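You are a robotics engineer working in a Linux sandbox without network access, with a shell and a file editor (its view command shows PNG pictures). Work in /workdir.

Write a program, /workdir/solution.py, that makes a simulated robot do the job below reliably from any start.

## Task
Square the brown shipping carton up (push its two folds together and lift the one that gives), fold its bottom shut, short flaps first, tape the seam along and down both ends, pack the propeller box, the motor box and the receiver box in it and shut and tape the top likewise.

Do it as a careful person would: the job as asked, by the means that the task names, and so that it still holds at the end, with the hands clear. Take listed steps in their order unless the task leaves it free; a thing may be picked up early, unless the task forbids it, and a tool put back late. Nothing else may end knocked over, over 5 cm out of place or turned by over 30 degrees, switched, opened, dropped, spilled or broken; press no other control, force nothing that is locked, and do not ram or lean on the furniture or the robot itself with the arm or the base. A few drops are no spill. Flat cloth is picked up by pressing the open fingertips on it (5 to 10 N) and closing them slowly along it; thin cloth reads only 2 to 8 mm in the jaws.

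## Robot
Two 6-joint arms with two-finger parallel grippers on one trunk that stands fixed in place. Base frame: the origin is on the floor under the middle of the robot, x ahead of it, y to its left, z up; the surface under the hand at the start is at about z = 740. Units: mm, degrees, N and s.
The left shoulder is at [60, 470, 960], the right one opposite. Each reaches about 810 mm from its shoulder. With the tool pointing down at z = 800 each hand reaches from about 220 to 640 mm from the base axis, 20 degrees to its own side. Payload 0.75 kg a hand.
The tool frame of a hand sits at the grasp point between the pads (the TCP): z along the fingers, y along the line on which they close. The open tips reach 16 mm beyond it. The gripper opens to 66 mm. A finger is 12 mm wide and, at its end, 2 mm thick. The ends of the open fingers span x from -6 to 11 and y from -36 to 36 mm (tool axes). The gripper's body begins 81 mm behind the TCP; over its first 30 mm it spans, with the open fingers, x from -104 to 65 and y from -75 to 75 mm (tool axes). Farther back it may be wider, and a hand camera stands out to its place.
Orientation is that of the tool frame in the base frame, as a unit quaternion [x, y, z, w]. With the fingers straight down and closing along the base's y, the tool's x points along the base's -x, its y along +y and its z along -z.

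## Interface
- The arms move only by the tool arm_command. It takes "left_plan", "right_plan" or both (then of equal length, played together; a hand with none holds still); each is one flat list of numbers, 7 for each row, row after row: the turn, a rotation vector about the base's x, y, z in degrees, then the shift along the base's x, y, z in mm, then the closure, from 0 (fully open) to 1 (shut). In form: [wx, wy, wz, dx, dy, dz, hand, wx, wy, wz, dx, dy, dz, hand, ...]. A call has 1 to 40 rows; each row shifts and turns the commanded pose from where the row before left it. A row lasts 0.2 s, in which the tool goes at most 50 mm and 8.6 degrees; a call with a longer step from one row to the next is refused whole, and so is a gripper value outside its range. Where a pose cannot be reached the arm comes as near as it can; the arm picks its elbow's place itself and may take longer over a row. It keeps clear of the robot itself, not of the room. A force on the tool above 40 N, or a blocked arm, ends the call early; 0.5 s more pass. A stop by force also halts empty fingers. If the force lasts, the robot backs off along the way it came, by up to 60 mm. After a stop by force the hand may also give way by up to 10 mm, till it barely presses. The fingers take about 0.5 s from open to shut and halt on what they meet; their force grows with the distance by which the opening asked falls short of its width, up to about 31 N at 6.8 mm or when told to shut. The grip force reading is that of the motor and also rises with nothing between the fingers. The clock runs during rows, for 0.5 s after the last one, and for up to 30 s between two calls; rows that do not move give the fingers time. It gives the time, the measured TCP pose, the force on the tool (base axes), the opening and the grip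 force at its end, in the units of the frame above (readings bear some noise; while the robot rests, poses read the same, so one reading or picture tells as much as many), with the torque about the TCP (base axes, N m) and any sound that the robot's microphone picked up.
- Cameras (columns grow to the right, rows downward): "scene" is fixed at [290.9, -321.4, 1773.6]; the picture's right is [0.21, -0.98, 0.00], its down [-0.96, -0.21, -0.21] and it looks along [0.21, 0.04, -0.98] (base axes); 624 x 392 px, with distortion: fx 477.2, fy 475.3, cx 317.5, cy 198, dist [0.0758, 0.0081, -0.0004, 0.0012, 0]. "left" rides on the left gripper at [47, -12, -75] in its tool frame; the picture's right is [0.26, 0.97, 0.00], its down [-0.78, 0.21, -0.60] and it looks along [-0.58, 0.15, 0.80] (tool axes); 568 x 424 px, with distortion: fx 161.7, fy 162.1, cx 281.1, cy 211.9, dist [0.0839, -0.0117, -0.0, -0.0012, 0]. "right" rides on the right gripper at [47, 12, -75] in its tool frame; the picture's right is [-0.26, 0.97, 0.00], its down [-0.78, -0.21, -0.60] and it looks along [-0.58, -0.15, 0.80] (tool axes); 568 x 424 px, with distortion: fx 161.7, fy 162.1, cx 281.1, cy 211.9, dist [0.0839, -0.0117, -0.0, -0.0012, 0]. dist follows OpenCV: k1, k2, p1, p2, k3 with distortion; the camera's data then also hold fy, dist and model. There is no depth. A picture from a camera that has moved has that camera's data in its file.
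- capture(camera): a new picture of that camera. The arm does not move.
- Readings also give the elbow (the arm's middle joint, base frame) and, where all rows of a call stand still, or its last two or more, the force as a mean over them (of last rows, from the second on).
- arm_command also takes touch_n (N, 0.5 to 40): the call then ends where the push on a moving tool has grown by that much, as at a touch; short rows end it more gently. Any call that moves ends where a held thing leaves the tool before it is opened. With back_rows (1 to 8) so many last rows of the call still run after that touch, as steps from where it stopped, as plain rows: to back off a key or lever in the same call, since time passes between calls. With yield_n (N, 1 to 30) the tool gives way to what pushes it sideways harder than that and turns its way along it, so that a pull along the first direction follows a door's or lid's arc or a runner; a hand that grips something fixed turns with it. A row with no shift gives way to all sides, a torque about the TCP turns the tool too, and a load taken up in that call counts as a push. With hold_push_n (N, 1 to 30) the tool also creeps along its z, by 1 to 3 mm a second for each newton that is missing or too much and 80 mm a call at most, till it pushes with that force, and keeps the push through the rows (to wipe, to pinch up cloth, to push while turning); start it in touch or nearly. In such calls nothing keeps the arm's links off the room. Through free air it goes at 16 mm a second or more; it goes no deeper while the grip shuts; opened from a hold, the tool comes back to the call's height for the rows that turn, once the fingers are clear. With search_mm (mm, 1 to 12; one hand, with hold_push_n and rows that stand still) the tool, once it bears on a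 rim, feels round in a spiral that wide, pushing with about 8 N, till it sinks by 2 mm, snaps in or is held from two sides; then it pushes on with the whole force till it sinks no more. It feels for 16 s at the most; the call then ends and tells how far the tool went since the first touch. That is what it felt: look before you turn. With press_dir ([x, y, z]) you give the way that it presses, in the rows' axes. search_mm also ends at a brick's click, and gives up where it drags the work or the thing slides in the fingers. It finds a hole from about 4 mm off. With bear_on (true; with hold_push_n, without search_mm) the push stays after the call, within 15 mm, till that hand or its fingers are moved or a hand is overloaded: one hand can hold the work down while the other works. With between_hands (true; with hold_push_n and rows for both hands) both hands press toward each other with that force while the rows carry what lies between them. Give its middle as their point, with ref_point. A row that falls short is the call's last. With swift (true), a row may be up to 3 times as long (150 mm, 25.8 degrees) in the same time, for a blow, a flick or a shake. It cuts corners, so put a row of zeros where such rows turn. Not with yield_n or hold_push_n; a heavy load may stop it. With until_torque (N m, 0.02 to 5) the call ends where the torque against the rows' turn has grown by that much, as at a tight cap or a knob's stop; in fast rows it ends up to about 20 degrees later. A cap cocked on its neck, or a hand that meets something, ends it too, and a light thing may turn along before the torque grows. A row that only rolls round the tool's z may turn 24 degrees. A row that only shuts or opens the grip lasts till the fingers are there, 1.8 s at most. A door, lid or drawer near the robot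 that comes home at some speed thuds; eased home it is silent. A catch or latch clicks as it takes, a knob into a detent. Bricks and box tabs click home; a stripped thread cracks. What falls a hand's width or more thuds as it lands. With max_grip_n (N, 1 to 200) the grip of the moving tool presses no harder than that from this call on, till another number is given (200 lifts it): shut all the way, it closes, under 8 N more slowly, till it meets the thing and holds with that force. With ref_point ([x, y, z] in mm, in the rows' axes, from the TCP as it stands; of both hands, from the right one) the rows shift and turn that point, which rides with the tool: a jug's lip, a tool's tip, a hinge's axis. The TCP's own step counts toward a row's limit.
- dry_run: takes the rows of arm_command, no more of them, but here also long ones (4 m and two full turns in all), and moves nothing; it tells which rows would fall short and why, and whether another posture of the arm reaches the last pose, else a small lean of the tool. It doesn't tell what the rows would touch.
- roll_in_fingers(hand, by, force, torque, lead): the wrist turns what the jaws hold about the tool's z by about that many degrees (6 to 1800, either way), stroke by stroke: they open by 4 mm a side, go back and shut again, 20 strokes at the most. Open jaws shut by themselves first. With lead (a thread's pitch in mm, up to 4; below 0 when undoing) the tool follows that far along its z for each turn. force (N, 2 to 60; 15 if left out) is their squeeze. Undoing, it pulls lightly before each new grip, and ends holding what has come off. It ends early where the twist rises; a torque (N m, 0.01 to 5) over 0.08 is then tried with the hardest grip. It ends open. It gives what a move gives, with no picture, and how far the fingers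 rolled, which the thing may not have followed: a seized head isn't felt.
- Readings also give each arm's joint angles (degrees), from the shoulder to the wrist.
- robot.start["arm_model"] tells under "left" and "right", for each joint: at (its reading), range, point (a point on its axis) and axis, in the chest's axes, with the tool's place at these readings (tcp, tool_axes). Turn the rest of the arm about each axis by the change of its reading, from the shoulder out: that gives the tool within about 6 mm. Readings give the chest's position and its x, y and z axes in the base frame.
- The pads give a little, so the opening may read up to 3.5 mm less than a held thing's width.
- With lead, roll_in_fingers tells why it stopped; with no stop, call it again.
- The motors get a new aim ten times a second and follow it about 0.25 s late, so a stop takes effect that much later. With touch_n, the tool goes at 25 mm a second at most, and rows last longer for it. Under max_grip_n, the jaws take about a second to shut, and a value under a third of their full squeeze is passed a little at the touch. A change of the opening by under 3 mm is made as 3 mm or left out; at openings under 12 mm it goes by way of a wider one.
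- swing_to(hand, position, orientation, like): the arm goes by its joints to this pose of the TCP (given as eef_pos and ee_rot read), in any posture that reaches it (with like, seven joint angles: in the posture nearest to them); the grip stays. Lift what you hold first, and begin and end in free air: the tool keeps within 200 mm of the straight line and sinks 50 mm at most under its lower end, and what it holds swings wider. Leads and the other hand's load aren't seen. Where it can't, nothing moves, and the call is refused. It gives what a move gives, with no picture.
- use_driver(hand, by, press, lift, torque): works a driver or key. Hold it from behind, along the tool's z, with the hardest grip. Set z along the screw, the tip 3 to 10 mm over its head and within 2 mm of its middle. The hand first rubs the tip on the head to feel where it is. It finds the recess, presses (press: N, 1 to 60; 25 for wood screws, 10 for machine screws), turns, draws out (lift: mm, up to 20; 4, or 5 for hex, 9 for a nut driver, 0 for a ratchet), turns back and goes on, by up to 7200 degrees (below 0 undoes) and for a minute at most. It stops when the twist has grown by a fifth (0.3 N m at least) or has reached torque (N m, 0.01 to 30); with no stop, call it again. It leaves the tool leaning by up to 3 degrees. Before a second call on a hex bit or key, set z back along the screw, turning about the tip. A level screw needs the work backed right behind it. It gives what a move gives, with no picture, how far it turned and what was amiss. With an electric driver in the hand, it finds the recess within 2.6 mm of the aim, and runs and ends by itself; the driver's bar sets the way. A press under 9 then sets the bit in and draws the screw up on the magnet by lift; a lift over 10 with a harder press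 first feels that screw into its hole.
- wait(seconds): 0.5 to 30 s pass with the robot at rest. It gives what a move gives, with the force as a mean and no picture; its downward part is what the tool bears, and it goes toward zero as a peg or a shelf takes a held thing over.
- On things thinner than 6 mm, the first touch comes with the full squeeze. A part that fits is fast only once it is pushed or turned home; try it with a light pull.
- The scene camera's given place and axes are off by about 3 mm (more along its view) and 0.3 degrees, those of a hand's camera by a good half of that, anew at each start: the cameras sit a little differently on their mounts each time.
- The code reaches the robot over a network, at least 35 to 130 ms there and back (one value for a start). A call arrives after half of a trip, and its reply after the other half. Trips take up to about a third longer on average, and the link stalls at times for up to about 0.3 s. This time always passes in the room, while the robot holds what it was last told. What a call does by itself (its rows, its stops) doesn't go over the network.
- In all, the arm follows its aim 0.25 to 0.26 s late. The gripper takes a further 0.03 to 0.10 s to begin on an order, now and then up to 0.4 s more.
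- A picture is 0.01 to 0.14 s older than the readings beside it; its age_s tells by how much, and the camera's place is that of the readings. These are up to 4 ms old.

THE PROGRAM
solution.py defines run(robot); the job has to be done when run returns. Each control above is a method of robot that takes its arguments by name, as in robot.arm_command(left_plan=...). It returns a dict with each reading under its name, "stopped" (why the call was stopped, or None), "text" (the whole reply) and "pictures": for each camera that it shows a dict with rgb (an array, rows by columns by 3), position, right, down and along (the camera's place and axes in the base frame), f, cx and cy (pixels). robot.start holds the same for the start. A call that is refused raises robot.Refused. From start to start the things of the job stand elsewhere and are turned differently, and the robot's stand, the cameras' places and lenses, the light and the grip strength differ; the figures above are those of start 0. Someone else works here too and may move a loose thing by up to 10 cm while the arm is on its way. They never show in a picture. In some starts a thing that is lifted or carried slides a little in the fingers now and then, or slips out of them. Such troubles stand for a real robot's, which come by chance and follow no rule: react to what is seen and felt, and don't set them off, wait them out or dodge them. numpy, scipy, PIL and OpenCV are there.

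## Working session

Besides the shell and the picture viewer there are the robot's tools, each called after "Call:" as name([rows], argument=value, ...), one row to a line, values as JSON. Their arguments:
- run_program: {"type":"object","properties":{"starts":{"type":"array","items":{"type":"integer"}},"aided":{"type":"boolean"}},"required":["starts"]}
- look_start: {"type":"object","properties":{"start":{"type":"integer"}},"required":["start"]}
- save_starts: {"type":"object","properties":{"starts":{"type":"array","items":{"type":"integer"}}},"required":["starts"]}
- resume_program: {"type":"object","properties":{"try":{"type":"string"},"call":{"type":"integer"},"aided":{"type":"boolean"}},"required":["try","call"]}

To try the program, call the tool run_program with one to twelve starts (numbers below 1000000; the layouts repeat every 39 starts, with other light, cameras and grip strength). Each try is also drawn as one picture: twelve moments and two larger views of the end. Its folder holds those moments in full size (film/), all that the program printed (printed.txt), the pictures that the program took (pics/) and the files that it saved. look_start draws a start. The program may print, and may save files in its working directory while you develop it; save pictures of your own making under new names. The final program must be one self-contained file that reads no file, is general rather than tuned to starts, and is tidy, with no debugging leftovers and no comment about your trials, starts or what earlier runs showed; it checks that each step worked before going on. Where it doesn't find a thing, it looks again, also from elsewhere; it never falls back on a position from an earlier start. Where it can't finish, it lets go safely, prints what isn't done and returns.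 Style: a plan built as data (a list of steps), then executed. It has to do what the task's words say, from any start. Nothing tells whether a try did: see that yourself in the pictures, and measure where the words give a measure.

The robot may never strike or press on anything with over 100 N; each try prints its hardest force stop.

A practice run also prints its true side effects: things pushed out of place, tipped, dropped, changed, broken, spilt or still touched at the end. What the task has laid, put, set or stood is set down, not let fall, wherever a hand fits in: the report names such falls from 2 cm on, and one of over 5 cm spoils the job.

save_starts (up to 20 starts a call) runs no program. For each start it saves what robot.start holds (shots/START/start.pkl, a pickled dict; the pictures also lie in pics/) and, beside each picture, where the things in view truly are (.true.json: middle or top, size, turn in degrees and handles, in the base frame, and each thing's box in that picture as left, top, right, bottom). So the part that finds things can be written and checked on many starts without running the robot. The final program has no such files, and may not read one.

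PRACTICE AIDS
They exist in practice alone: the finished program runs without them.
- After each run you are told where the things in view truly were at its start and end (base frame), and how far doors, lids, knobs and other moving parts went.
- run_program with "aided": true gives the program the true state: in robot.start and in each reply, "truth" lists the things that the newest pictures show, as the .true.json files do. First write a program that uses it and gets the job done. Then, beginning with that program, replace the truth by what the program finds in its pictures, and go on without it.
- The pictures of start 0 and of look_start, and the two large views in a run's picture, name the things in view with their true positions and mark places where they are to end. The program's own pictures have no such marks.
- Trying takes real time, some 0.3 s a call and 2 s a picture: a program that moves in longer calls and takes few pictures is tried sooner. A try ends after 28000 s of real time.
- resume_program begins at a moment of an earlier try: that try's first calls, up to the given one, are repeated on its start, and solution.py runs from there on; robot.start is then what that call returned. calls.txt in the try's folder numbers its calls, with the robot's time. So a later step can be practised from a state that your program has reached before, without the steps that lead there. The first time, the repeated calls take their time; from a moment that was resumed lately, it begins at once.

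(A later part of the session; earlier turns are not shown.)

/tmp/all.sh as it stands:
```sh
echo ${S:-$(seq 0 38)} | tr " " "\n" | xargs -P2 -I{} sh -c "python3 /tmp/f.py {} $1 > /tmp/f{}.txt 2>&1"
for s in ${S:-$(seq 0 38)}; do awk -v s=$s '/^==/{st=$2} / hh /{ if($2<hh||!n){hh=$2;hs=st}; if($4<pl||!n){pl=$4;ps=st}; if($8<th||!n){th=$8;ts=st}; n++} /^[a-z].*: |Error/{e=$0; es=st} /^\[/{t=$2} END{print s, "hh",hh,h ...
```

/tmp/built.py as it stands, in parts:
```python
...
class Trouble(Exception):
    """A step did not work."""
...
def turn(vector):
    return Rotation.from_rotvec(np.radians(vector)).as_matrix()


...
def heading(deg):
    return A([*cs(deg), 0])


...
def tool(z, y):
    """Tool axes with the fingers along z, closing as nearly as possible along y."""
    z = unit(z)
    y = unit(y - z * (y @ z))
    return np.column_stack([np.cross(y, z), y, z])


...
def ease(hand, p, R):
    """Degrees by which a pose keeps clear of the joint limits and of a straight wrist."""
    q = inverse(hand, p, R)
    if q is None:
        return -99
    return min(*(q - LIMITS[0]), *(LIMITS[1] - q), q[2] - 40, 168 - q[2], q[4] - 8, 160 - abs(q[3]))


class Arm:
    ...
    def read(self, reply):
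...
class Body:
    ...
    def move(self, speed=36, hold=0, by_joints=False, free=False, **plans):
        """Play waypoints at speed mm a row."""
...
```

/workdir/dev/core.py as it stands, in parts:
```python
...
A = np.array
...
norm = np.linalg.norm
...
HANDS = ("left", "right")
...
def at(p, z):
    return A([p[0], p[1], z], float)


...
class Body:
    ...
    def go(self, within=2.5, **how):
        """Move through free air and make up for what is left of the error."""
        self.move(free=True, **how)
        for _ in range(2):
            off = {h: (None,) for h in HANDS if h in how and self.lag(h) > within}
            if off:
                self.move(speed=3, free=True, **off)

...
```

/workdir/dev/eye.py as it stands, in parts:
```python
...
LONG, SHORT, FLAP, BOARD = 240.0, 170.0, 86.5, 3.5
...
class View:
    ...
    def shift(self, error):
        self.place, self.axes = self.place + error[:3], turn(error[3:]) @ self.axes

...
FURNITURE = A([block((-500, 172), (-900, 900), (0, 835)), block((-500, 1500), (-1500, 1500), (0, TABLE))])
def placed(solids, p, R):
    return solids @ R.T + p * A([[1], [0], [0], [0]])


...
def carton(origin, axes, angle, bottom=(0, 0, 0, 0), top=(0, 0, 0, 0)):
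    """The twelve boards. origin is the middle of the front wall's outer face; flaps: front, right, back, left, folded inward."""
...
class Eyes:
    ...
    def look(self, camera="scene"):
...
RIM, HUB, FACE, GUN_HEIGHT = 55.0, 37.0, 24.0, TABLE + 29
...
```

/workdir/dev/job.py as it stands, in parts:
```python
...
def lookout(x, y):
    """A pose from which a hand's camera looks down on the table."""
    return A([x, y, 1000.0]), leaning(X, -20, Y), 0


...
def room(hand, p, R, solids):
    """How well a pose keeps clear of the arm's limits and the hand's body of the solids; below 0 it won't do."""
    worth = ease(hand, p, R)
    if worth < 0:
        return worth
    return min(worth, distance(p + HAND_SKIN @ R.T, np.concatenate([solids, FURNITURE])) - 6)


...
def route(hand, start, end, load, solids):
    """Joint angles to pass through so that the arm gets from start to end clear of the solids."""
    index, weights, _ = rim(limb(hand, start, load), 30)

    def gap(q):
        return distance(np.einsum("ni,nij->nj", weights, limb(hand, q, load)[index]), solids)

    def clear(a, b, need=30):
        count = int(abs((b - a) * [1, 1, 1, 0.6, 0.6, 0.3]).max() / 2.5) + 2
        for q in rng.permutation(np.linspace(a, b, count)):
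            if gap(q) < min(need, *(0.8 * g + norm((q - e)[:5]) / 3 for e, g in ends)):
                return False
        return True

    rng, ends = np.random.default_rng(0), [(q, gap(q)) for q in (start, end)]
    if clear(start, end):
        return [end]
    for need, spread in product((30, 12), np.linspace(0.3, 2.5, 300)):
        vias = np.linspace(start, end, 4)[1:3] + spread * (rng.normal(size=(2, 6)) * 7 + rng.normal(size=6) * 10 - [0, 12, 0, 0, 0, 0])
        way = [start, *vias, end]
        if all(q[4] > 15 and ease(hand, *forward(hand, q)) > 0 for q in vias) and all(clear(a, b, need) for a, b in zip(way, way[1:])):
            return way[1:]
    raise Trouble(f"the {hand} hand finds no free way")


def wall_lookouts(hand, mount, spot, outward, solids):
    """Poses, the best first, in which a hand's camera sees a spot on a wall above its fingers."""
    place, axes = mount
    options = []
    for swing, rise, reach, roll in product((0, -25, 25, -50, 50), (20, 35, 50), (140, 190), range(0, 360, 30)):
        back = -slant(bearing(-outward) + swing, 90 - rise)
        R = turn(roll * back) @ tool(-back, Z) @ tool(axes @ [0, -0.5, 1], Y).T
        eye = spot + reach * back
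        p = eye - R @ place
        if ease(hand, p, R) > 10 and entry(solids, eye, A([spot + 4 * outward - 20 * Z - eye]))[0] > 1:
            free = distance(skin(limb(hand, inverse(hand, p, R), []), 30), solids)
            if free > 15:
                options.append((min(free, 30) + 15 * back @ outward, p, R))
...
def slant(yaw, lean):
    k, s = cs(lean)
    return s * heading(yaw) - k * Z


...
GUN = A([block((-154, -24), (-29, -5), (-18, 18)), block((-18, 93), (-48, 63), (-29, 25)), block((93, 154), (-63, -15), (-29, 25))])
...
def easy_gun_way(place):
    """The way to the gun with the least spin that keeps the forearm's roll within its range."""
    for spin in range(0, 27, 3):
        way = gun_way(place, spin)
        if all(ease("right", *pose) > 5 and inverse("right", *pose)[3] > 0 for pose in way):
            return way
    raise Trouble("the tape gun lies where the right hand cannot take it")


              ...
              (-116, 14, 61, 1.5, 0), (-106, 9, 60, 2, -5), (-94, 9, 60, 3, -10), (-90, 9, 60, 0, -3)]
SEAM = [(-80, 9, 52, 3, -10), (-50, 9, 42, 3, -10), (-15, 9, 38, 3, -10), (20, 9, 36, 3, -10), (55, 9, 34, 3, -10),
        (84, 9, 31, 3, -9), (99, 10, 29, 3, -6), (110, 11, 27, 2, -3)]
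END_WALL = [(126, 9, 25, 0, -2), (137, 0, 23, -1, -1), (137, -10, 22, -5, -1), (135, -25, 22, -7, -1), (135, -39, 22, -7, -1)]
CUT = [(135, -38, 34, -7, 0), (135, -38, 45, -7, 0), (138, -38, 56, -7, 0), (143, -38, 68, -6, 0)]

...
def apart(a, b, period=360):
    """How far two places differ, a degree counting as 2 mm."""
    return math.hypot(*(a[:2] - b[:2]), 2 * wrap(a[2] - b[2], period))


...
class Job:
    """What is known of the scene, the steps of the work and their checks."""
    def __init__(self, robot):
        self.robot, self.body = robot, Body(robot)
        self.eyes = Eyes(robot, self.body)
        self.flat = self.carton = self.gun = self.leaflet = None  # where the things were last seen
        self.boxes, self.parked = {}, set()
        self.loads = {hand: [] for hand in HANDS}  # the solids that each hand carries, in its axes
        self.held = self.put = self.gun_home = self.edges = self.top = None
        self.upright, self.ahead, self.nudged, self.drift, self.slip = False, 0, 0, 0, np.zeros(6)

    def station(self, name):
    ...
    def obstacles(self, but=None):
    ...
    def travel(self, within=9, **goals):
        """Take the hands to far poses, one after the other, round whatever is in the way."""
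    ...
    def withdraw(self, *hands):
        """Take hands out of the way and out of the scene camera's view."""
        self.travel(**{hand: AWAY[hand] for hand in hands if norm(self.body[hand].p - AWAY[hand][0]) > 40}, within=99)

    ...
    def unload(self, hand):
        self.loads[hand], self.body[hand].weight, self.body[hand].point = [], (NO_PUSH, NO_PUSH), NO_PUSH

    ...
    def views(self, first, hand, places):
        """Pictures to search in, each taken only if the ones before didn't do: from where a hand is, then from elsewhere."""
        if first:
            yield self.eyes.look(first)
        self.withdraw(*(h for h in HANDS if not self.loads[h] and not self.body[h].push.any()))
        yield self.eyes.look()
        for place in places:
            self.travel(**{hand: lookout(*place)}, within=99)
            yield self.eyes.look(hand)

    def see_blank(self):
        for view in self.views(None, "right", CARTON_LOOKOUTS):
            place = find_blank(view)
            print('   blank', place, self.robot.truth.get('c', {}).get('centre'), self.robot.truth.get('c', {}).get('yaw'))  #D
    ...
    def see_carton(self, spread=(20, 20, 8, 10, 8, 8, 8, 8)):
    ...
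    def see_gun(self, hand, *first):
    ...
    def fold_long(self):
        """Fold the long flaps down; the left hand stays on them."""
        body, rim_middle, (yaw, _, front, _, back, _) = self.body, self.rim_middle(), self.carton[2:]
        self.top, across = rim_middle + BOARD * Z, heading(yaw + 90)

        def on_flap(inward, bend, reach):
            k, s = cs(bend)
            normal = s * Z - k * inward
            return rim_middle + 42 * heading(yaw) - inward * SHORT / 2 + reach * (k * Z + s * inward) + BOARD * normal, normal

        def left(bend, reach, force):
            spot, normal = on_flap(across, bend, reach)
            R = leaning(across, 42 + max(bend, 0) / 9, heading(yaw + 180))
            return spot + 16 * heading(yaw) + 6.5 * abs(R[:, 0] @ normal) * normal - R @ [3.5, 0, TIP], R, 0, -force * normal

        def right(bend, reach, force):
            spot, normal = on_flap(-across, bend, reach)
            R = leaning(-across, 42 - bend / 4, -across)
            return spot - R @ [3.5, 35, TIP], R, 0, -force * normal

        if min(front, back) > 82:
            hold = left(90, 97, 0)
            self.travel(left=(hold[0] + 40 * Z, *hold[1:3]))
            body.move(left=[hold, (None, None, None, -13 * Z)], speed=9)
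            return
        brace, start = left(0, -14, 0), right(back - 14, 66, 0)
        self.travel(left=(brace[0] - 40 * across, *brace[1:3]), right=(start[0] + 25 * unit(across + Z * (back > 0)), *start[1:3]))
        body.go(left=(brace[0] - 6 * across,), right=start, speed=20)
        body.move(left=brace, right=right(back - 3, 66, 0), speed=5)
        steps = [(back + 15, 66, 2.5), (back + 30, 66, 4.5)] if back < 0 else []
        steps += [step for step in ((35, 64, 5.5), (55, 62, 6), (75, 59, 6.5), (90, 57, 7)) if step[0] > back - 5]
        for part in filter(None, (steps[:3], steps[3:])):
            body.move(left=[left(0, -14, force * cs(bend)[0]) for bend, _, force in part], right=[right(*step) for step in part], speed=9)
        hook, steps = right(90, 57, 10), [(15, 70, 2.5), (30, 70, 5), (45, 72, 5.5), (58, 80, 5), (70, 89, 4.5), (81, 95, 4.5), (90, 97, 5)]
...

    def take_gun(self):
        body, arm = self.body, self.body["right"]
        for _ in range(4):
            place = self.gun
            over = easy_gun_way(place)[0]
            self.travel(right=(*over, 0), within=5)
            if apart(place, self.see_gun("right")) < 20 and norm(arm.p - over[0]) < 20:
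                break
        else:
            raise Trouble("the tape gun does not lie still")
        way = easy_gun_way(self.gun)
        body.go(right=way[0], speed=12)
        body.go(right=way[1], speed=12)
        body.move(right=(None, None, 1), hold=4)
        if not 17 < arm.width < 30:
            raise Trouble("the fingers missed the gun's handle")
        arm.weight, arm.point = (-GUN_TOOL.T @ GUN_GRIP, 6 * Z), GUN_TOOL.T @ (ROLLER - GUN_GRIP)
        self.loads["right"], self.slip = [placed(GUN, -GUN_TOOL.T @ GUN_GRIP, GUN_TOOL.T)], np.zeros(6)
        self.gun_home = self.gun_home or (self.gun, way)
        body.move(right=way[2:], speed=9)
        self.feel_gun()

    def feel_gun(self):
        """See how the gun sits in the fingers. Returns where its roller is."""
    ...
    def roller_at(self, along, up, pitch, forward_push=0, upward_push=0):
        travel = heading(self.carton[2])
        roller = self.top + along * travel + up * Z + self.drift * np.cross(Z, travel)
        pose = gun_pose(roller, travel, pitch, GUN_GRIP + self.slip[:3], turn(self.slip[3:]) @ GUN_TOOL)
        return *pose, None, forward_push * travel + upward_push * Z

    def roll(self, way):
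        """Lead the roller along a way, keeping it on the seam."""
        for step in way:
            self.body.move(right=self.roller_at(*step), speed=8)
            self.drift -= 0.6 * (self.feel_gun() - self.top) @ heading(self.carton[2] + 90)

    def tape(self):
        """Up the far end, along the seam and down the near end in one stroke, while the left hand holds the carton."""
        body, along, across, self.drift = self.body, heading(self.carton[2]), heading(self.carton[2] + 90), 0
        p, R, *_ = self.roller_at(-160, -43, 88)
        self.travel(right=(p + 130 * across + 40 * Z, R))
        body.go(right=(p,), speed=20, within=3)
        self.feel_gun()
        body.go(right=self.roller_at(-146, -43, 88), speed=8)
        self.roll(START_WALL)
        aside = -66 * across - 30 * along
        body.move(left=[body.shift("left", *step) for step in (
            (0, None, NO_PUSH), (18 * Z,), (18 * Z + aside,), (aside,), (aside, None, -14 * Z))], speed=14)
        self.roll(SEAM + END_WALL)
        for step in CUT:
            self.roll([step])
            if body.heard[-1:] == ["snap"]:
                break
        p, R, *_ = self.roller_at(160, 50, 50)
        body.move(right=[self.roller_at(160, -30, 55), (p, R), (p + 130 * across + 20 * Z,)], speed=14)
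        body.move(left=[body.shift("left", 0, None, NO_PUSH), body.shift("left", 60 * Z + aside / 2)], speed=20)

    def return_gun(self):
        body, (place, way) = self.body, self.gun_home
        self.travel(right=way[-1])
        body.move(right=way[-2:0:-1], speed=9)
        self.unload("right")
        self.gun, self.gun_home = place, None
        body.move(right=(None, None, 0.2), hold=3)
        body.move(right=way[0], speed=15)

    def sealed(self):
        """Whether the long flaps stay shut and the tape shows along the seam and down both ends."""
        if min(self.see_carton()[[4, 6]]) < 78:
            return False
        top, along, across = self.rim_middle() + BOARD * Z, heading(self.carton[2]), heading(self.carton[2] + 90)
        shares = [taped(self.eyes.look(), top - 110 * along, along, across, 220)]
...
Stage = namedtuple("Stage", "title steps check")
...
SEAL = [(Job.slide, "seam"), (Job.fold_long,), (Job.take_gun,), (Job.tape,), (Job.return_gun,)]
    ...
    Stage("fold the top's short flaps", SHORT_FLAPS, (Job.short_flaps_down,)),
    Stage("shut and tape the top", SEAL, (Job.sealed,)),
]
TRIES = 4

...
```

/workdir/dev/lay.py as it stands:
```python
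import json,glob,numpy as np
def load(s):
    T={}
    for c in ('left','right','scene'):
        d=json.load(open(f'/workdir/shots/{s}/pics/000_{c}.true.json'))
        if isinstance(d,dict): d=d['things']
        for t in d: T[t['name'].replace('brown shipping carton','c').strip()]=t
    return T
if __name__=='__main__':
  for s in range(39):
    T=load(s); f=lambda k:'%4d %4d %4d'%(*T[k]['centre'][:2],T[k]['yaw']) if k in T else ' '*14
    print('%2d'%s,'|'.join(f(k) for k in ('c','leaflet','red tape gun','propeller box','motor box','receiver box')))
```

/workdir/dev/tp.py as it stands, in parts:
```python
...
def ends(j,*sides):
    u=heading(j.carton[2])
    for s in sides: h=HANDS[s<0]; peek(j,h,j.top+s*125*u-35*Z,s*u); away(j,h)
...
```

```bash
cd /workdir; cat dev/TS.py; python3 dev/TS.py 081 082; grep -n "== tape" -A75 runs/082_start5/log.txt | sed -n 1,90p | cut -c1-150
```

```text
"""tape stroke statistics: TS.py 081 082"""
import sys,glob,re,numpy as np
for d in sum((sorted(glob.glob(f'/workdir/runs/{a}*')) for a in sys.argv[1:]),[]):
    for blk in open(d+'/log.txt').read().split('== tape\n')[1:]:
        blk=blk.split('\n==')[0]; rows=[]
        for m in re.finditer(r'ro \[(.*?)\] slip \[(.*?)\] (\S+)(?: true \[(.*?)\] psi (\S+) cant (\S+))?',blk):
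            f=lambda s:[float(x) for x in s.split()]
            rows.append(f(m[1])+f(m[2])+[float(m[3])]+(f(m[4])+[float(m[5]),float(m[6])] if m[4] else [np.nan]*5))
        r=np.array(rows)
        if len(r)<22: print(d[-11:],'short',len(r)); continue
        i=lambda v:' '.join('%3.0f'%x for x in v); T=r[:,10:13] if np.isfinite(r[:,10]).all() else r[:,:3]
        print(d[-11:].strip('/').ljust(11),'slipy',i(r[[0,8,12,14,16,21],7]),'| z',i([r[:,8].min()]),'| lat',i([T[1:22,1].min(),T[1:22,1].max()]),'| d',i([np.nanmean(r[9:14,10]-r[9:14,0])]),'| al',i(T[15:20,0]),'| up',i(T[[1,16,17,18,19,20,21],2]),'| psi',i(r[[19,21],13]),'| cut',len(r)-22)
081_start12 slipy   1   1   1   1   2   2 | z  -8 | lat -13   1 | d  12 | al 118 138 147 143 139 | up -40   2  -6  -1 -13 -31 -45 | psi  24  25 | cut 3
081_start12 slipy   2   2   2   2   2   2 | z  -8 | lat -13   2 | d   3 | al 107 117 142 136 132 | up -39  11 -10  -3 -15 -30 -45 | psi  24  25 | cut 2
081_start14 slipy  -0   0   1   0   1   1 | z  -8 | lat  -8   2 | d  10 | al 116 147 139 145 139 | up -41 -11   3  -5 -15 -30 -44 | psi  25  25 | cut 2
081_start14 slipy   1   2   2   2   1   2 | z  -8 | lat  -7   3 | d   3 | al 107 144 131 138 132 | up -40 -14   3  -2 -15 -30 -45 | psi  25  26 | cut 2
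081_start23 slipy   1   2   2   5   8   6 | z -11 | lat  -6  11 | d  10 | al 120 169 138 142 139 | up -41 -31   1  -4 -17 -41 -51 | psi  26  27 | cut 2
081_start3  slipy   1   1   1   1   2   2 | z  -8 | lat  -9   3 | d   9 | al 112 139 133 140 137 | up -40  -4   5  -1 -13 -30 -43 | psi  26  26 | cut 2
081_start31 slipy   2  -0  -0  -0   0   1 | z  -8 | lat  -8   4 | d   9 | al 113 124 146 146 139 | up -42   9  -9  -4 -15 -34 -47 | psi  25  26 | cut 3
081_start9  slipy   1   2   2   2   2   8 | z  -8 | lat -10   5 | d   7 | al 111 123 140 137 136 | up -43   8  -5   0   0 -34 -49 | psi  23  28 | cut 2
082_start0  slipy   2   3   2   2   3   4 | z  -8 | lat  -9   2 | d  10 | al 116 142 140 145 139 | up -43  -8   3  -3 -15 -32 -45 | psi  26  26 | cut 2
082_start19 slipy   1   3   2   2   3   8 | z  -8 | lat -14   3 | d   7 | al 111 122 142 138 138 | up -40  11  -4  -1 -14 -31 -47 | psi  26  27 | cut 2
082_start19 slipy   1   2   2   2   2   1 | z  -8 | lat -13  -1 | d   1 | al 103 114 139 132 133 | up -41  12  -7  -0 -14 -33 -46 | psi  26  26 | cut 2
082_start27 slipy  13  12  13  14  14  14 | z  -6 | lat -13   2 | d   7 | al 110 120 139 143 140 | up -42  11  -1  -4 -17 -34 -48 | psi  27  28 | cut 2
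082_start27 slipy  14  13  17  19  18  18 | z -10 | lat -17   4 | d   5 | al 107 149 136 142 132 | up -43 -16   0  -5 -20 -38 -51 | psi  27  28 | cut 2
082_start34 slipy  -1  -1  -0  -1  -0   0 | z  -7 | lat -11   1 | d  10 | al 113 124 142 143 139 | up -38  10  -7   1 -10 -31 -44 | psi  24  25 | cut 3
082_start34 slipy   2   2   4   7   6   8 | z -11 | lat -15   2 | d   2 | al 103 115 156 134 131 | up -41  13 -28  -6 -16 -35 -49 | psi  25  26 | cut 2
082_start5  slipy   2   3   3   8  12  17 | z -10 | lat -17   9 | d   9 | al 116 158 137 134 133 | up -42 -20  -0   2   3   1   1 | psi  21  14 | cut 2
082_start5  slipy   3   6   6   8   8  10 | z -10 | lat  -1  11 | d   8 | al 110 121 157 165 146 | up -41   9 -23 -33 -42 -44 -50 | psi  34  26 | cut 2
082_start5  slipy   3   3   2   5   4  17 | z -10 | lat  -3  15 | d   2 | al 106 134 150 137 133 | up -41  -2 -18  -3 -14 -39 -52 | psi  24  27 | cut 2
217:== tape
218-[195 344s]  R p[499 -293 1127] e[-1 -2 3] r[-1 0 -1] F[-11 -1 -10] w22
219-[196 346s]  R p[549 -171 1086] e[-1 -1 2] r[0 0 -1] F[-13 -6 -8] w22
220-      ro [-161   -2  -41] slip [ 0 -0 -6 -1  2 -2] 0.38 true [-155    0  -38] psi 89 cant 0
221-[198 347s]  R p[540 -167 1076] e[3 -1 -8] r[0 1 0] F[17 7 -2] w22
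222-[199 348s]  R p[538 -166 1080] e[1 0 -3] r[0 1 0] F[12 4 -5] w22
223-[200 349s]  R p[537 -164 1084] e[0 1 1] r[0 0 0] F[16 6 -1] w22
224-[201 350s] rip R p[523 -155 1084] e[-4 6 1] r[0 -1 2] F[20 6 -1] w23
225-      ro [-138    1  -41] slip [ 2  2 -8  1  3 -4] 0.47 true [-134   -3  -42] psi 86 cant 0
226-[203 351s]  R p[513 -148 1101] e[-5 6 1] r[0 -1 3] F[19 5 -2] w23
227-      ro [-137   -9  -27] slip [ 1  1 -7  0  2 -6] 0.38 true [-135   -9  -27] psi 82 cant -1
228-[205 353s] rip R p[487 -148 1124] e[-2 2 5] r[0 -1 2] F[17 5 1] w23
229-      ro [-133    5   -1] slip [ 3  2 -8  1  4 -5] 0.40 true [-131   -1   -2] psi 76 cant -1
230-[207 355s] rip R p[458 -131 1136] e[-7 6 8] r[1 0 1] F[11 7 3] w22
231-      ro [-123  -10    8] slip [-2  1 -5 -1  3 -4] 0.40 true [-113   -8    9] psi 72 cant -2
232-[209 357s]  R p[417 -125 1138] e[-4 3 5] r[1 0 0] F[9 9 -1] w22
233-      ro [-104    2   16] slip [-2  1 -5 -1  3 -3] 0.37 true [-95   5  15] psi 65 cant -1
234-[211 358s] rip R p[404 -119 1129] e[-6 2 2] r[0 0 0] F[8 9 4] w22
235-      ro [-99   5  10] slip [-3  1 -5 -1  3 -3] 0.37 true [-88   7   9] psi 63 cant -0
236-[213 359s]  R p[393 -110 1126] e[-7 4 -1] r[-1 -1 2] F[5 3 9] w22
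237-      ro [-92   3  11] slip [-2  1 -5 -1  3 -4] 0.38 true [-83   7   9] psi 60 cant 2
238-[215 360s]  R p[396 -112 1130] e[-1 -2 3] r[0 0 0] F[0 0 -10] w22
239-      ro [-86   3  10] slip [-3  1 -5 -1  3 -3] 0.38 true [-77   5  10] psi 63 cant -0
240-[217 364s]  L p[373 -40 947] e[3 2 -2] r[0 0 0] F[7 -6 22] w66
241-[218 366s] rip R p[357 -93 1117] e[-7 3 1] r[0 0 2] F[5 6 7] w22
242-      ro [-73  -1  11] slip [-2  1 -5 -1  3 -3] 0.37 true [-62   1   9] psi 54 cant 1
243-[220 368s] rip R p[302 -72 1095] e[-8 2 -2] r[-1 1 1] F[3 0 6] w23
244-      ro [-50   1  13] slip [-2  2 -5 -1  3 -6] 0.40 true [-42   2   9] psi 41 cant 1
245-[222 370s] rip R p[261 -55 1087] e[-7 1 -1] r[-1 0 2] F[1 -6 1] w23
246-      ro [-15   0  14] slip [-2  2 -5 -1  3 -8] 0.42 true [-7  0 10] psi 37 cant 1
247-[224 372s] rip R p[226 -40 1084] e[-6 0 1] r[-2 -1 2] F[1 -7 2] w23
248-      ro [22  1 14] slip [-2  2 -5 -1  3 -8] 0.42 true [28  2 10] psi 36 cant 2
249-[226 374s] rip R p[188 -24 1078] e[-7 0 0] r[-2 0 2] F[1 -6 2] w24
250-      ro [54  6 15] slip [ -4   1  -4   2   5 -10] 0.43 true [64  6 11] psi 34 cant 6
251-[228 376s] rip R p[153 -8 1071] e[-7 0 0] r[-2 0 2] F[3 -9 2] w24
252-      ro [87 10 16] slip [ -3   1  -4   7   8 -10] 0.48 true [97  9 10] psi 31 cant 8
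253-[230 378s] rip R p[138 6 1070] e[-7 0 4] r[-1 0 1] F[2 -7 1] w24
254-      ro [106  -7  15] slip [ -3   1  -4   8   9 -10] 0.45 true [116  -7   9] psi 31 cant 3
255-[232 379s]  R p[121 9 1068] e[-9 2 6] r[1 1 1] F[1 -7 -4] w22
256-      ro [144  -4 -13] slip [-5 -1 -4 -1 12 -1] 0.23 true [158  -3 -20] psi 41 cant -5
257-[234 381s]  R p[111 11 1055] e[2 -2 3] r[2 1 -1] F[2 -1 -2] w22
258-      ro [137   6   1] slip [ 0  1 -7 -1 13  1] 0.20 true [137   2  -0] psi 29 cant -0
259-[236 382s]  R p[106 23 1044] e[4 -1 6] r[2 1 -1] F[4 -8 -3] w22
260-      ro [136  -7   1] slip [ 1  1 -8 -0 14  2] 0.25 true [134 -15   2] psi 24 cant -2
261-[238 383s]  R p[102 22 1037] e[2 1 12] r[2 -1 0] F[-6 4 4] w22
262-      ro [132 -12   4] slip [-1 -1 -5 -2 14  1] 0.20 true [133 -17   3] psi 21 cant -3
263-[240 385s]  R p[96 15 1024] e[1 3 15] r[0 -2 1] F[-12 12 2] w22
264-      ro [128  -0   4] slip [-1 -1 -5 -0 15 -1] 0.25 true [134 -11   1] psi 18 cant 1
265-[242 386s]  R p[91 16 1013] e[-4 4 18] r[-1 -4 2] F[-10 6 9] w23
266-      ro [127  -1   6] slip [-1 -0 -4  2 17 -6] 0.32 true [134  -9   1] psi 14 cant 2
267-[244 388s]  R p[146 -6 1039] e[28 -7 10] r[1 -1 -4] F[0 6 -4] w23
268-      ro [129   7 -51] slip [-4  1 -6 -3 18  2] 0.17 true [141   3 -57] psi 45 cant -3
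269-[246 390s] snap R p[162 -8 1060] e[16 -4 3] r[2 1 -3] F[-4 4 -11] w23
270-      ro [125  -1 -38] slip [-4  1 -6 -4 19  3] 0.15 true [142  -1 -45] psi 50 cant -1
271-[248 394s]  R p[91 -124 1182] e[4 -4 8] r[2 1 -1] F[-2 8 0] w23
272-[249 396s]  L p[397 -16 1002] e[0 0 -7] r[0 0 0] F[1 -1 -6] w66
273-== return_gun
274-[251 406s]  R p[440 -673 971] e[1 -3 9] r[-1 -1 0] F[0 0 1] w22
275-[252 407s]  R p[440 -669 963] e[1 0 1] r[0 0 0] F[0 0 -1] w22
276-[253 413s]  R p[383 -665 763] e[3 2 1] r[0 -1 0] F[-1 2 2] w22
277-[254 415s]  R p[379 -665 760] e[0 2 -2] r[0 0 0] F[1 -1 2] w53
278-[255 417s]  R p[359 -665 849] e[0 1 -3] r[1 0 0] F[4 -3 -5] w53
279-== sealed
280-[256 421s]  L p[238 438 1052] e[-2 -2 2] r[-1 -1 -1] F[4 -1 3] w66
281-[257 428s]  R p[240 -444 1050] e[0 -4 0] r[-1 -1 -1] F[1 -1 -3] w53
282-   carton [ 376.2 -118.2 -199.6   87.8   89.    90.    90.    90. ] 0.81
283-[260 435s]  L p[194 -91 925] e[-6 0 -7] r[1 1 0] F[1 13 2] w66
284-[262 440s]  L p[226 -41 947] e[1 0 -4] r[1 0 0] F[0 -11 -3] w66
285-[264 442s]  L p[173 -57 974] e[1 1 0] r[0 0 0] F[1 11 0] w66
286-[266 448s]  L p[239 443 1053] e[-1 3 3] r[0 -1 0] F[5 -1 3] w66
287-    sealed [np.float64(1.0), np.float64(0.3), 1] {'name': 'red tape gun', 'centre': [440.0, -648.0, 769.0], 'size': [307.0, 125.0, 58.0], 'yaw': -
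288-shut and tape the bottom: it did not work
289-== slide seam
290-== fold_long
291-[267 453s]  L p[318 -99 981] e[-3 1 -8] r[1 0 0] F[-8 10 -1] w66
292-[268 455s]  L p[323 -99 947] e[2 1 -2] r[0 0 0] F[6 -8 20] w66
--
301:== tape
302-[276 480s]  R p[511 -293 1124] e[0 -2 1] r[-1 0 -1] F[-11 -2 -9] w22
303-[277 482s]  R p[555 -170 1084] e[0 -1 1] r[0 0 -1] F[-12 -6 -8] w22
304-      ro [-160   -5  -48] slip [-6 -1 -6 -2  3 -1] 0.30 true [-152   -4  -45] psi 90 cant -1
305-[279 484s]  R p[545 -165 1081] e[3 -1 -8] r[-1 1 0] F[4 2 -9] w22
306-[280 485s]  R p[541 -165 1088] e[0 -1 -2] r[0 0 0] F[17 8 -1] w22
307-[281 486s]  R p[525 -154 1091] e[-6 7 1] r[0 -1 2] F[20 6 0] w22
308-      ro [-138    2  -40] slip [-3  2 -8  1  4 -4] 0.37 true [-134    3  -41] psi 86 cant 1
309-[283 487s]  R p[515 -147 1106] e[-6 6 0] r[0 -1 2] F[19 5 0] w23
310-      ro [-141   -1  -29] slip [-7 -0 -5  1  6 -6] 0.35 true [-135    2  -26] psi 82 cant 2
311-[285 489s] rip R p[487 -145 1131] e[-4 2 5] r[0 -1 2] F[14 4 1] w23
312-      ro [-140   -5   -2] slip [-7  0 -5  2  6 -7] 0.37 true [-132    0   -1] psi 75 cant -0
313-[287 490s]  R p[454 -133 1142] e[-8 7 6] r[2 0 1] F[12 7 3] w22
```

```bash
cd /workdir; cat > /tmp/g1.py <<'E'
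import sys; sys.path.insert(0,'/workdir/dev')
from rig import *; from job import *
import lay
G=[]
for n in range(39):
    T=lay.load(n)
    if 'red tape gun' in T: G.append([*T['red tape gun']['centre'][:2],T['red tape gun']['yaw']])
G=A(G); print(len(G),G.min(0),G.max(0))
def ok(p):
    try: w=easy_gun_way(A(p,float)); return min(room('right',*q,FURNITURE[:1]) for q in w)
    except Trouble: return None
print([None if ok(g) is None else round(ok(g)) for g in G])
for y in range(-750,-349,100):
  for x in range(330,600,50):
    r=[a for a in range(-60,91,5) if ok((x,y,a)) is not None and ok((x,y,a))>0]
    print(y,x,(r[0],r[-1]) if r else None,end=' | ')
  print()
E
python3 /tmp/g1.py; grep -n "gun" runs/082_start7/log.txt | cut -c1-170 | head -30;  grep -n "== take_gun" -A22 runs/082_start7/log.txt | cut -c1-150 | head -50
```

```text
11 [ 354. -654.  -15.] [ 557. -481.   34.]
[6, 12, 13, 6, 9, 8, -6, 13, 6, 17, 30]
-750 330 (50, 90) | -750 380 (25, 85) | -750 430 (-45, 75) | -750 480 (-40, 60) | -750 530 (-35, 50) | -750 580 (-35, 35) | 
-650 330 (50, 90) | -650 380 (25, 90) | -650 430 (-35, 90) | -650 480 (-30, 90) | -650 530 (-25, 75) | -650 580 (-25, 60) | 
-550 330 (50, 90) | -550 380 (25, 90) | -550 430 (-20, 90) | -550 480 (-20, 90) | -550 530 (-15, 90) | -550 580 (-15, 80) | 
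-450 330 (50, 90) | -450 380 (25, 90) | -450 430 (-5, 90) | -450 480 (-5, 90) | -450 530 (-5, 90) | -450 580 (-5, 90) | 
-350 330 (50, 90) | -350 380 (10, 90) | -350 430 (10, 90) | -350 480 (10, 90) | -350 530 (10, 90) | -350 580 (10, 90) | 
17:   gun [ 449.  -524.6  -11.6] 1.0 [[450.0, -526.0, 769.0], -12.0]
181:== take_gun
183:   gun [ 453.2 -523.   -10.9] 0.57 [[450.0, -526.0, 769.0], -12.0]
201:    sealed [np.float64(0.9727272727272728), np.float64(0.2), 1] {'name': 'red tape gun', 'centre': [467.0, -491.0, 769.0], 'size': [307.0, 125.0, 58.0], 'yaw': -26.0,
207:== take_gun
210:   gun [ 469.4 -488.3  -25. ] 0.65 [[467.0, -491.0, 769.0], -26.0]
211:shut and tape the bottom: the tape gun lies where the right hand cannot take it
224:    sealed [np.float64(0.9727272727272728), np.float64(0.1), 1] {'name': 'red tape gun', 'centre': [467.0, -491.0, 769.0], 'size': [307.0, 125.0, 58.0], 'yaw': -26.0,
230:== take_gun
231:shut and tape the bottom: the tape gun lies where the right hand cannot take it
244:    sealed [np.float64(0.9727272727272728), np.float64(0.3), 1] {'name': 'red tape gun', 'centre': [467.0, -491.0, 769.0], 'size': [307.0, 125.0, 58.0], 'yaw': -26.0,
250:== take_gun
251:shut and tape the bottom: the tape gun lies where the right hand cannot take it
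181:== take_gun
182-[163 304s]  R p[375 -533 848] e[0 0 -4] r[0 1 -1] F[-1 0 0] w66
183-   gun [ 453.2 -523.   -10.9] 0.57 [[450.0, -526.0, 769.0], -12.0]
184-[165 305s]  R p[381 -531 853] e[2 0 1] r[0 0 0] F[2 -2 -2] w66
185-[166 307s]  R p[400 -530 762] e[2 0 0] r[0 0 0] F[-5 1 5] w66
186-[167 309s]  R p[399 -529 762] e[0 1 0] r[0 0 -1] F[5 -2 0] w22
187-[168 314s] stopped in row 21 (right hand): the held thing left the toolthud R p[451 -526 940] e[0 0 0] r[0 0 0] F[1 -1 2] w0
188-shut and tape the bottom: stopped in row 21 (right hand): the held thing left the tool; the commanded pose is now the measured one
189-[169 315s]  L p[316 -85 952] e[0 -1 5] r[-1 0 0] F[0 1 0] w66
190-[170 318s]  L p[325 -67 1018] e[2 -1 6] r[-1 -1 0] F[2 -1 -6] w66
191-[171 319s]  R p[451 -525 940] e[0 1 0] r[0 0 0] F[2 -2 -4] w22
192-[172 321s]  R p[433 -526 1011] e[1 2 5] r[0 -1 0] F[2 1 -6] w22
193-[173 326s]  L p[238 438 1064] e[-2 -2 14] r[1 -1 -1] F[4 -1 3] w66
194-[174 333s]  R p[240 -438 1057] e[0 2 7] r[1 0 0] F[0 0 -5] w22
195-== sealed
196-   carton [ 370.7 -109.3 -200.8   87.7   90.    90.    90.    90. ] 0.92
197-[177 339s]  L p[204 -73 928] e[10 5 -8] r[3 1 -1] F[1 12 2] w66
198-[179 344s]  L p[224 -23 945] e[5 1 -4] r[2 1 2] F[0 -11 -4] w66
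199-[181 348s]  L p[161 -56 972] e[2 -2 5] r[0 -2 -2] F[2 11 1] w66
200-[183 354s]  L p[241 440 1060] e[1 0 10] r[1 -1 0] F[5 -2 4] w66
201-    sealed [np.float64(0.9727272727272728), np.float64(0.2), 1] {'name': 'red tape gun', 'centre': [467.0, -491.0, 769.0], 'size': [307.0, 125.0, 
202-== slide seam
203-== fold_long
--
207:== take_gun
208-[187 370s]  R p[374 -530 851] e[-5 1 -1] r[-1 1 0] F[0 0 2] w66
209-[188 371s]  R p[375 -530 851] e[-4 1 -1] r[0 1 0] F[-5 3 1] w66
210-   gun [ 469.4 -488.3  -25. ] 0.65 [[467.0, -491.0, 769.0], -26.0]
211-shut and tape the bottom: the tape gun lies where the right hand cannot take it
212-[190 373s]  L p[309 -92 948] e[-1 -2 2] r[-1 0 0] F[2 -4 -1] w66
213-[191 375s]  L p[314 -73 1005] e[-4 -1 -7] r[1 1 -1] F[1 -2 -6] w66
214-[192 377s]  R p[377 -531 851] e[0 0 0] r[0 0 0] F[1 -1 1] w66
215-[193 379s]  R p[361 -529 924] e[-1 3 2] r[0 0 0] F[1 1 -7] w66
216-[194 384s]  L p[237 436 1059] e[-3 -4 9] r[1 0 -1] F[4 0 2] w66
217-[195 390s]  R p[240 -440 1052] e[0 0 2] r[0 1 0] F[1 -1 -5] w66
218-== sealed
219-   carton [ 360.5 -121.  -197.    87.3   91.7   90.    90.    90. ] 0.8
220-[198 397s]  L p[193 -97 926] e[11 4 -10] r[4 1 -1] F[1 14 1] w66
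221-[200 402s]  L p[207 -47 946] e[3 -1 -3] r[1 0 2] F[-1 -12 -3] w66
222-[202 406s]  L p[149 -81 970] e[4 -2 2] r[0 -1 -1] F[3 14 0] w66
223-[204 412s]  L p[240 438 1060] e[0 -2 10] r[1 -1 1] F[3 -2 4] w66
224-    sealed [np.float64(0.9727272727272728), np.float64(0.1), 1] {'name': 'red tape gun', 'centre': [467.0, -491.0, 769.0], 'size': [307.0, 125.0, 
225-== slide seam
226-== fold_long
227-[205 417s]  L p[321 -100 985] e[16 5 -4] r[-1 0 2] F[-6 9 1] w66
228-[206 419s]  L p[311 -104 987] e[6 1 -1] r[0 0 1] F[-7 10 -2] w66
229-[207 421s]  L p[301 -104 947] e[-3 1 -2] r[0 0 -1] F[2 -4 18] w66
230:== take_gun
231-shut and tape the bottom: the tape gun lies where the right hand cannot take it
232-[208 423s]  L p[300 -106 948] e[-1 -1 2] r[0 0 0] F[-1 0 -1] w66
```

```bash
cd /workdir; cat dev/lay.py; for d in runs/08[12]* runs/076*; do echo $d $(grep -m1 "^   gun" $d/log.txt) $(grep -m1 "edges" $d/log.txt); done; cat > /tmp/g2.py <<'E'
import sys; sys.path.insert(0,'/workdir/dev')
from rig import *; from job import *
import lay
for n in range(39):
    T=lay.load(n)
    if 'red tape gun' in T: print(n,T['red tape gun']['centre'],T['red tape gun']['yaw'])
E
python3 /tmp/g2.py
```

```text
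import json,glob,numpy as np
def load(s):
    T={}
    for c in ('left','right','scene'):
        d=json.load(open(f'/workdir/shots/{s}/pics/000_{c}.true.json'))
        if isinstance(d,dict): d=d['things']
        for t in d: T[t['name'].replace('brown shipping carton','c').strip()]=t
    return T
if __name__=='__main__':
  for s in range(39):
    T=load(s); f=lambda k:'%4d %4d %4d'%(*T[k]['centre'][:2],T[k]['yaw']) if k in T else ' '*14
    print('%2d'%s,'|'.join(f(k) for k in ('c','leaflet','red tape gun','propeller box','motor box','receiver box')))
runs/081_start12 gun [ 449.4 -585.9 -0.8] 1.0 [[448.0, -584.0, 769.0], -2.0] edges [196. 200. 196.] [400. 400. 400.] leaflet [ 590. -272. -93.]
runs/081_start14 gun [ 347.1 -647.6 10.7] 1.0 [[354.0, -646.0, 769.0], 10.0] edges [192. 192. 192.] [352. 352. 400.] leaflet [ 610. -296. -89.]
runs/081_start23 gun [ 449. -598.3 10.8] 1.0 [[454.0, -596.0, 769.0], 10.0] edges [248. 248. 244.] [400. 400. 400.] leaflet [ 714. -252. -91.]
runs/081_start3 gun [ 451.7 -549.5 11.1] 1.0 [[454.0, -546.0, 769.0], 10.0] edges [308. 252. 244.] [400. 400. 400.] leaflet [ 718. -192. -91.]
runs/081_start31 gun [ 449.3 -463.7 23.3] 0.52 [[443.0, -466.0, 769.0], 22.0] edges [252. 252. 252.] [400. 400. 400.] leaflet [ 686. -204. -93.]
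runs/081_start9 gun [ 403.9 -543.4 11.3] 0.8 [[404.0, -546.0, 769.0], 10.0] edges [200. 200. 196.] [400. 400. 400.] leaflet [ 666. -188. -91.]
runs/082_start0 gun [ 522.1 -715.6 17.2] 1.0 [[533.0, -710.0, 769.0], 19.0] edges [296. 300. 292.] [300. 300. 400.] leaflet [ 690. -376. -89.]
runs/082_start19 gun [ 522.1 -626. 18.2] 1.0 [[523.0, -631.0, 769.0], 18.0] edges [248. 248. 248.] [360. 356. 400.] leaflet [ 642. -260. -87.]
runs/082_start2 gun [ 445. -592.4 10.6] 1.0 [[454.0, -590.0, 769.0], 11.0] edges [192. 192. 204.] [400. 400. 400.] leaflet [ 590. -140. -99.]
runs/082_start22 gun [ 482.5 -518.4 -12.4] 0.72 [[475.0, -531.0, 769.0], -15.0] edges [196. 192. 196.] [400. 400. 400.] leaflet [ 506. -144. -87.]
runs/082_start27 gun [ 565.2 -560.4 5.9] 1.0 [[562.0, -558.0, 769.0], 5.0] edges [252. 252. 248.] [400. 400. 400.] leaflet [ 690. -192. -81.]
runs/082_start34 gun [ 561.1 -578.8 34.1] 1.0 [[557.0, -583.0, 769.0], 34.0] edges [256. 252. 252.] [400. 400. 400.] leaflet [ 666. -188. -95.]
runs/082_start36 gun [ 641.6 -566.6 -0.8] 1.0 [[636.0, -565.0, 769.0], -2.0] edges [308. 308. 308.] [400. 400. 400.] leaflet [ 730. -220. -91.]
runs/082_start38 gun [ 477.8 -734.9 6.3] 1.0 [[467.0, -739.0, 769.0], 6.0] edges [256. 252. 256.] [308. 308. 400.] leaflet [ 698. -372. -95.]
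runs/082_start5 gun [ 430.9 -653.4 -2.9] 1.0 [[430.0, -654.0, 769.0], -4.0] edges [200. 200. 200.] [356. 356. 400.] leaflet [ 538. -268. -91.]
runs/082_start7 gun [ 449. -524.6 -11.6] 1.0 [[450.0, -526.0, 769.0], -12.0] edges [200. 200. 196.] [400. 400. 400.] leaflet [ 586. -176. -81.]
runs/076_start12 gun [ 449.9 -584.7 -0.6] 1.0 [[448.0, -584.0, 769.0], -2.0] edges [196. 200. 196.] [400. 400. 400.] leaflet [ 590. -280. -93.]
runs/076_start14 gun [ 347.1 -646.8 10.4] 1.0 [[354.0, -646.0, 769.0], 10.0] edges [192. 192. 192.] [352. 352. 400.] leaflet [ 610. -296. -89.]
runs/076_start31 gun [ 449.3 -462.7 23.2] 0.53 [[443.0, -466.0, 769.0], 22.0] edges [252. 252. 252.] [400. 400. 400.] leaflet [ 686. -212. -93.]
runs/076_start9 gun [ 403.8 -543.8 11.3] 0.9 [[404.0, -546.0, 769.0], 10.0] edges [200. 200. 196.] [400. 400. 400.] leaflet [ 666. -188. -91.]
1 [469.0, -577.0, 769.0] -13.0
3 [454.0, -546.0, 769.0] 10.0
5 [430.0, -654.0, 769.0] -4.0
8 [442.0, -481.0, 769.0] -2.0
9 [404.0, -546.0, 769.0] 10.0
12 [448.0, -584.0, 769.0] -2.0
14 [354.0, -646.0, 769.0] 10.0
21 [442.0, -565.0, 769.0] 8.0
22 [475.0, -531.0, 769.0] -15.0
23 [454.0, -596.0, 769.0] 10.0
34 [557.0, -583.0, 769.0] 34.0
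```

```bash
cd /workdir; cp dev/job.py dev/job_082.py; python3 - <<'E'
import re
p='dev/job.py'; t=open(p).read()
def rep(a,b):
    global t
    assert t.count(a)==1,(t.count(a),a)
    t=t.replace(a,b)
rep('''        for place in places:
            self.travel(**{hand: lookout(*place)}, within=99)
            yield self.eyes.look(hand)
''','''        for place in places:
            try:
                self.travel(**{hand: lookout(*place)}, within=99)
            except Trouble:
                continue
            yield self.eyes.look(hand)
''')
rep('''    """The way to the gun with the least spin that keeps the forearm's roll within its range."""''','''    """The way to the gun with the least spin that keeps the forearm's roll within its range, or None."""''')
rep('''            return way
    raise Trouble("the tape gun lies where the right hand cannot take it")
''','''            return way
    return None


def handy_gun_place(place):
    """The nearest place at which the gun can be taken up with ease."""
    steps = sorted(A(list(product(range(-160, 161, 20), range(-160, 161, 20), range(-90, 91, 6)))), key=lambda step: apart(step, 0 * step))
    return next(place + step for step in steps if (place + step)[0] > 380 and all(
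        easy_gun_way(place + step + doubt) for doubt in ((10, 10, -6), (10, -10, 6))))


def handle_grip(place, lean):
    """Pose for holding the gun's handle from above."""
    axes = turn(Z * place[2])
    return at(place, GUN_HEIGHT - 5) + axes @ [-62, -17, 0], axes @ tool(slant(0, lean), Y)
''')
rep('''        (84, 9, 31, 3, -9), (99, 10, 29, 3, -6), (110, 11, 27, 2, -3)]
END_WALL = [(126, 9, 25, 0, -2), (137, 0, 23, -1, -1), (137, -10, 22, -5, -1), (135, -25, 22, -7, -1), (135, -39, 22, -7, -1)]
''','''        (80, 9, 31, 3, -7), (95, 10, 29, 2.5, -5), (106, 11, 27, 2, -2)]
CORNER = [(124, 9, 25, 0, -2), (137, 0, 23, -1, -1), (137, -10, 22, -5, -1)]
WIDE_CORNER = [(150, -2, 23, 0, 0), (147, -15, 22, 0, -1)]
END_WALL = [(135, -25, 22, -7, -1), (135, -39, 22, -7, -1)]
''')
rep('(55, 9, 34, 3, -10),','(52, 9, 34, 3, -8.5),')
rep('''        if min(front, back) > 82:
            hold = left(90, 97, 0)
            self.travel(left=(hold[0] + 40 * Z, *hold[1:3]))
            body.move(left=[hold, (None, None, None, -13 * Z)], speed=9)
            return
''','')
rep('''        self.top, across = rim_middle + BOARD * Z, heading(yaw + 90)
''','''        self.top, across, self.stroked = rim_middle + BOARD * Z, heading(yaw + 90), False
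''')
rep('''    def take_gun(self):
        body, arm = self.body, self.body["right"]
        for _ in range(4):
            place = self.gun
            over = easy_gun_way(place)[0]
            self.travel(right=(*over, 0), within=5)
            if apart(place, self.see_gun("right")) < 20 and norm(arm.p - over[0]) < 20:
                break
        else:
            raise Trouble("the tape gun does not lie still")
        way = easy_gun_way(self.gun)
''','''    def straighten_gun(self):
        """Draw the gun along the table till it lies so that it can be taken up."""
        body, place, solids = self.body, self.gun, self.obstacles()
        goal = handy_gun_place(place)
        lean = max(range(0, 35, 5), key=lambda lean: min(12, *(room("right", *handle_grip(end, lean), solids) for end in (place, goal))))
        p, R = handle_grip(place, lean)
        self.travel(right=(p + 80 * Z, R, 0), within=5)
        if apart(place, self.see_gun("right")) < 20 and norm(body["right"].p - p) < 100:
            way = [handle_grip(step, lean) for step in np.linspace(self.gun, goal, 5)]
            body.go(right=(way[0][0] + 45 * Z, way[0][1]), speed=12)
            body.go(right=way[0], speed=12, within=4)
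            body.move(right=(None, None, 1), hold=4)
            body.move(right=way[1:], speed=8)
            body.move(right=(None, None, 0), hold=3)
            body.move(right=body.shift("right", 80 * Z), speed=15)
            self.gun = goal
            self.see_gun("right")

    def take_gun(self):
        body, arm = self.body, self.body["right"]
        for _ in range(6):
            place, way = self.gun, easy_gun_way(self.gun)
            if way is None:
                self.straighten_gun()
                continue
            self.travel(right=(*way[0], 0), within=5)
            if apart(place, self.see_gun("right")) < 20 and norm(arm.p - way[0][0]) < 20 and easy_gun_way(self.gun):
                break
        else:
            raise Trouble("the right hand finds no grip on the tape gun")
        way = easy_gun_way(self.gun)
''')
rep('''        self.gun_home = self.gun_home or (self.gun, way)
''','''        if self.gun_home is None or (not self.gun_out and apart(self.gun, self.gun_home) > 45):
            self.gun_home = self.gun
        self.gun_out = True
''')
rep('''        """Lead the roller along a way, keeping it on the seam."""
        for step in way:
            self.body.move(right=self.roller_at(*step), speed=8)
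            self.drift -= 0.6 * (self.feel_gun() - self.top) @ heading(self.carton[2] + 90)
''','''        """Lead the roller along a way, keeping it on the seam. Returns how far above the top it ends."""
        for step in way:
            self.body.move(right=self.roller_at(*step), speed=8)
            roller = self.feel_gun() - self.top
            self.drift -= 0.6 * roller @ heading(self.carton[2] + 90)
        return roller[2]
''')
rep('''        self.roll(SEAM + END_WALL)
''','''        if self.roll(SEAM + CORNER) > -3:
            self.roll(WIDE_CORNER)
        self.roll(END_WALL)
''')
rep('''                break
        p, R, *_ = self.roller_at(160, 50, 50)
''','''                break
        self.stroked = True
        p, R, *_ = self.roller_at(160, 50, 50)
''')
rep('''        body, (place, way) = self.body, self.gun_home
        self.travel(right=way[-1])
        body.move(right=way[-2:0:-1], speed=9)
        self.unload("right")
        self.gun, self.gun_home = place, None
        body.move(right=(None, None, 0.2), hold=3)
        body.move(right=way[0], speed=15)

    def sealed(self):
        """Whether the long flaps stay shut and the tape shows along the seam and down both ends."""
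        if min(self.see_carton()[[4, 6]]) < 78:
            return False
''','''        body, way = self.body, easy_gun_way(self.gun_home)
        self.travel(right=way[-1])
        body.move(right=way[-2:0:-1], speed=9)
        self.unload("right")
        self.gun = self.gun_home
        body.move(right=(None, None, 0.2), hold=3)
        body.move(right=way[0], speed=15)
        self.gun_out = apart(self.see_gun("right"), self.gun_home) > 40

    def tidy_up(self):
        if self.gun_out:
            self.see_gun(None)
            self.take_gun()
            self.return_gun()
        self.withdraw(*HANDS)

    def tidy(self):
        return not self.gun_out

    def sealed(self):
        """Whether the long flaps stay shut under tape; without it they spring half open."""
        if min(self.see_carton()[[4, 6]]) > 78 and self.stroked and self.tape_shows():
            return True
        self.carton[[4, 6]] = self.carton[[4, 6]].clip(max=53)
        return False

    def tape_shows(self):
        """Whether the tape shows along the seam and down both ends."""
''')
rep('''        self.upright, self.ahead, self.nudged, self.drift, self.slip = False, 0, 0, 0, np.zeros(6)
''','''        self.upright = self.stroked = self.gun_out = False
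        self.ahead, self.nudged, self.drift, self.slip = 0, 0, 0, np.zeros(6)
''')
rep('''    Stage("shut and tape the top", SEAL, (Job.sealed,)),
''','''    Stage("shut and tape the top", SEAL, (Job.sealed,)),
    Stage("put the tape gun back and clear the hands", [(Job.tidy_up,)], (Job.tidy,)),
''')
open(p,'w').write(t)
E
cat > /tmp/g3.py <<'E'
import sys,time; sys.path.insert(0,'/workdir/dev')
from rig import *; from job import *
for pl in [(467,-491,-26),(450,-420,-40),(640,-740,0),(700,-560,10),(400,-500,-60),(330,-600,-20),(560,-380,-10),(500,-600,100),(640,-700,30)]:
    pl=A(pl,float); t=time.time(); ok=easy_gun_way(pl) is not None; g=handy_gun_place(pl); so=np.concatenate([FURNITURE,placed(GUN,at(pl,GUN_HEIGHT),turn(Z*pl[2]))])
    print(pl,ok,g,round(time.time()-t,1),[round(min(room('right',*handle_grip(e,l),so) for e in (pl,g))) for l in range(0,50,5)])
E
python3 /tmp/g3.py
```

```text
[ 467. -491.  -26.] False [ 467. -511.   -8.] 0.1 [24, 20, 12, 5, -3, -19, -19, -20, -20, -20]
[ 450. -420.  -40.] False [ 450. -440.    2.] 1.2 [24, 18, 10, 3, -6, -19, -20, -20, -20, -20]
[ 640. -740.    0.] True [ 640. -740.    0.] 0.0 [-4, 7, 13, 16, 10, 2, -5, -6, -6, -6]
[ 700. -560.   10.] True [ 700. -560.   10.] 0.0 [-6, 6, 13, 16, 10, 2, -5, -6, -6, -6]
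[ 400. -500.  -60.] False [ 400. -520.  -12.] 1.0 [19, 12, 5, -3, -12, -17, -18, -18, -18, -18]
[ 330. -600.  -20.] True [ 390. -600.  -20.] 0.0 [15, 8, 1, -4, -6, -6, -8, -10, -11, -11]
[ 560. -380.  -10.] False [ 560. -400.    8.] 0.1 [25, 28, 24, 16, 8, 0, -7, -8, -13, -15]
[ 500. -600.  100.] False [ 480. -600.   94.] 0.1 [25, 23, 21, 17, 10, 2, -5, -6, -6, -6]
[ 640. -700.   30.] True [ 620. -700.   24.] 0.1 [-15, -5, 2, 8, 10, 2, -5, -6, -6, -6]
```

```bash
cd /workdir; python3 - <<'E'
p='dev/job.py'; t=open(p).read()
a='''    return next(place + step for step in steps if (place + step)[0] > 380 and all(
        easy_gun_way(place + step + doubt) for doubt in ((10, 10, -6), (10, -10, 6))))
'''
b='''    doubts = (10, 10, -6), (10, -10, 6)
    return next((goal for goal in place + steps if goal[0] > 380 and all(easy_gun_way(goal + doubt) for doubt in doubts)), place)
'''
assert a in t; t=t.replace(a,b); open(p,'w').write(t)
E
S="22 2 36 0" sh /tmp/all.sh; tail -5 /tmp/f22.txt; python3 /tmp/g3.py | head -2
```

```text
22 hh 12 catch_flap plat 4 catch_flap leaf -32 make_room 763s]  
2 hh 11 pull_open plat 13 tape leaf 36 tape 739s]  
36 hh 7 pull_open plat 13 tape leaf 114 tape 775s]  
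0 hh 7 pull_open plat 13 tape leaf 35 return_gun 800s]  
    sealed [1, 1, 1] None
#### 15 put the tape gun back and clear the hands
== tidy_up
== tidy
ALL DONE
[ 467. -491.  -26.] False [ 467. -511.   -8.] 0.1 [24, 20, 12, 5, -3, -19, -19, -20, -20, -20]
[ 450. -420.  -40.] False [ 450. -440.    2.] 1.1 [24, 18, 10, 3, -6, -19, -20, -20, -20, -20]
```

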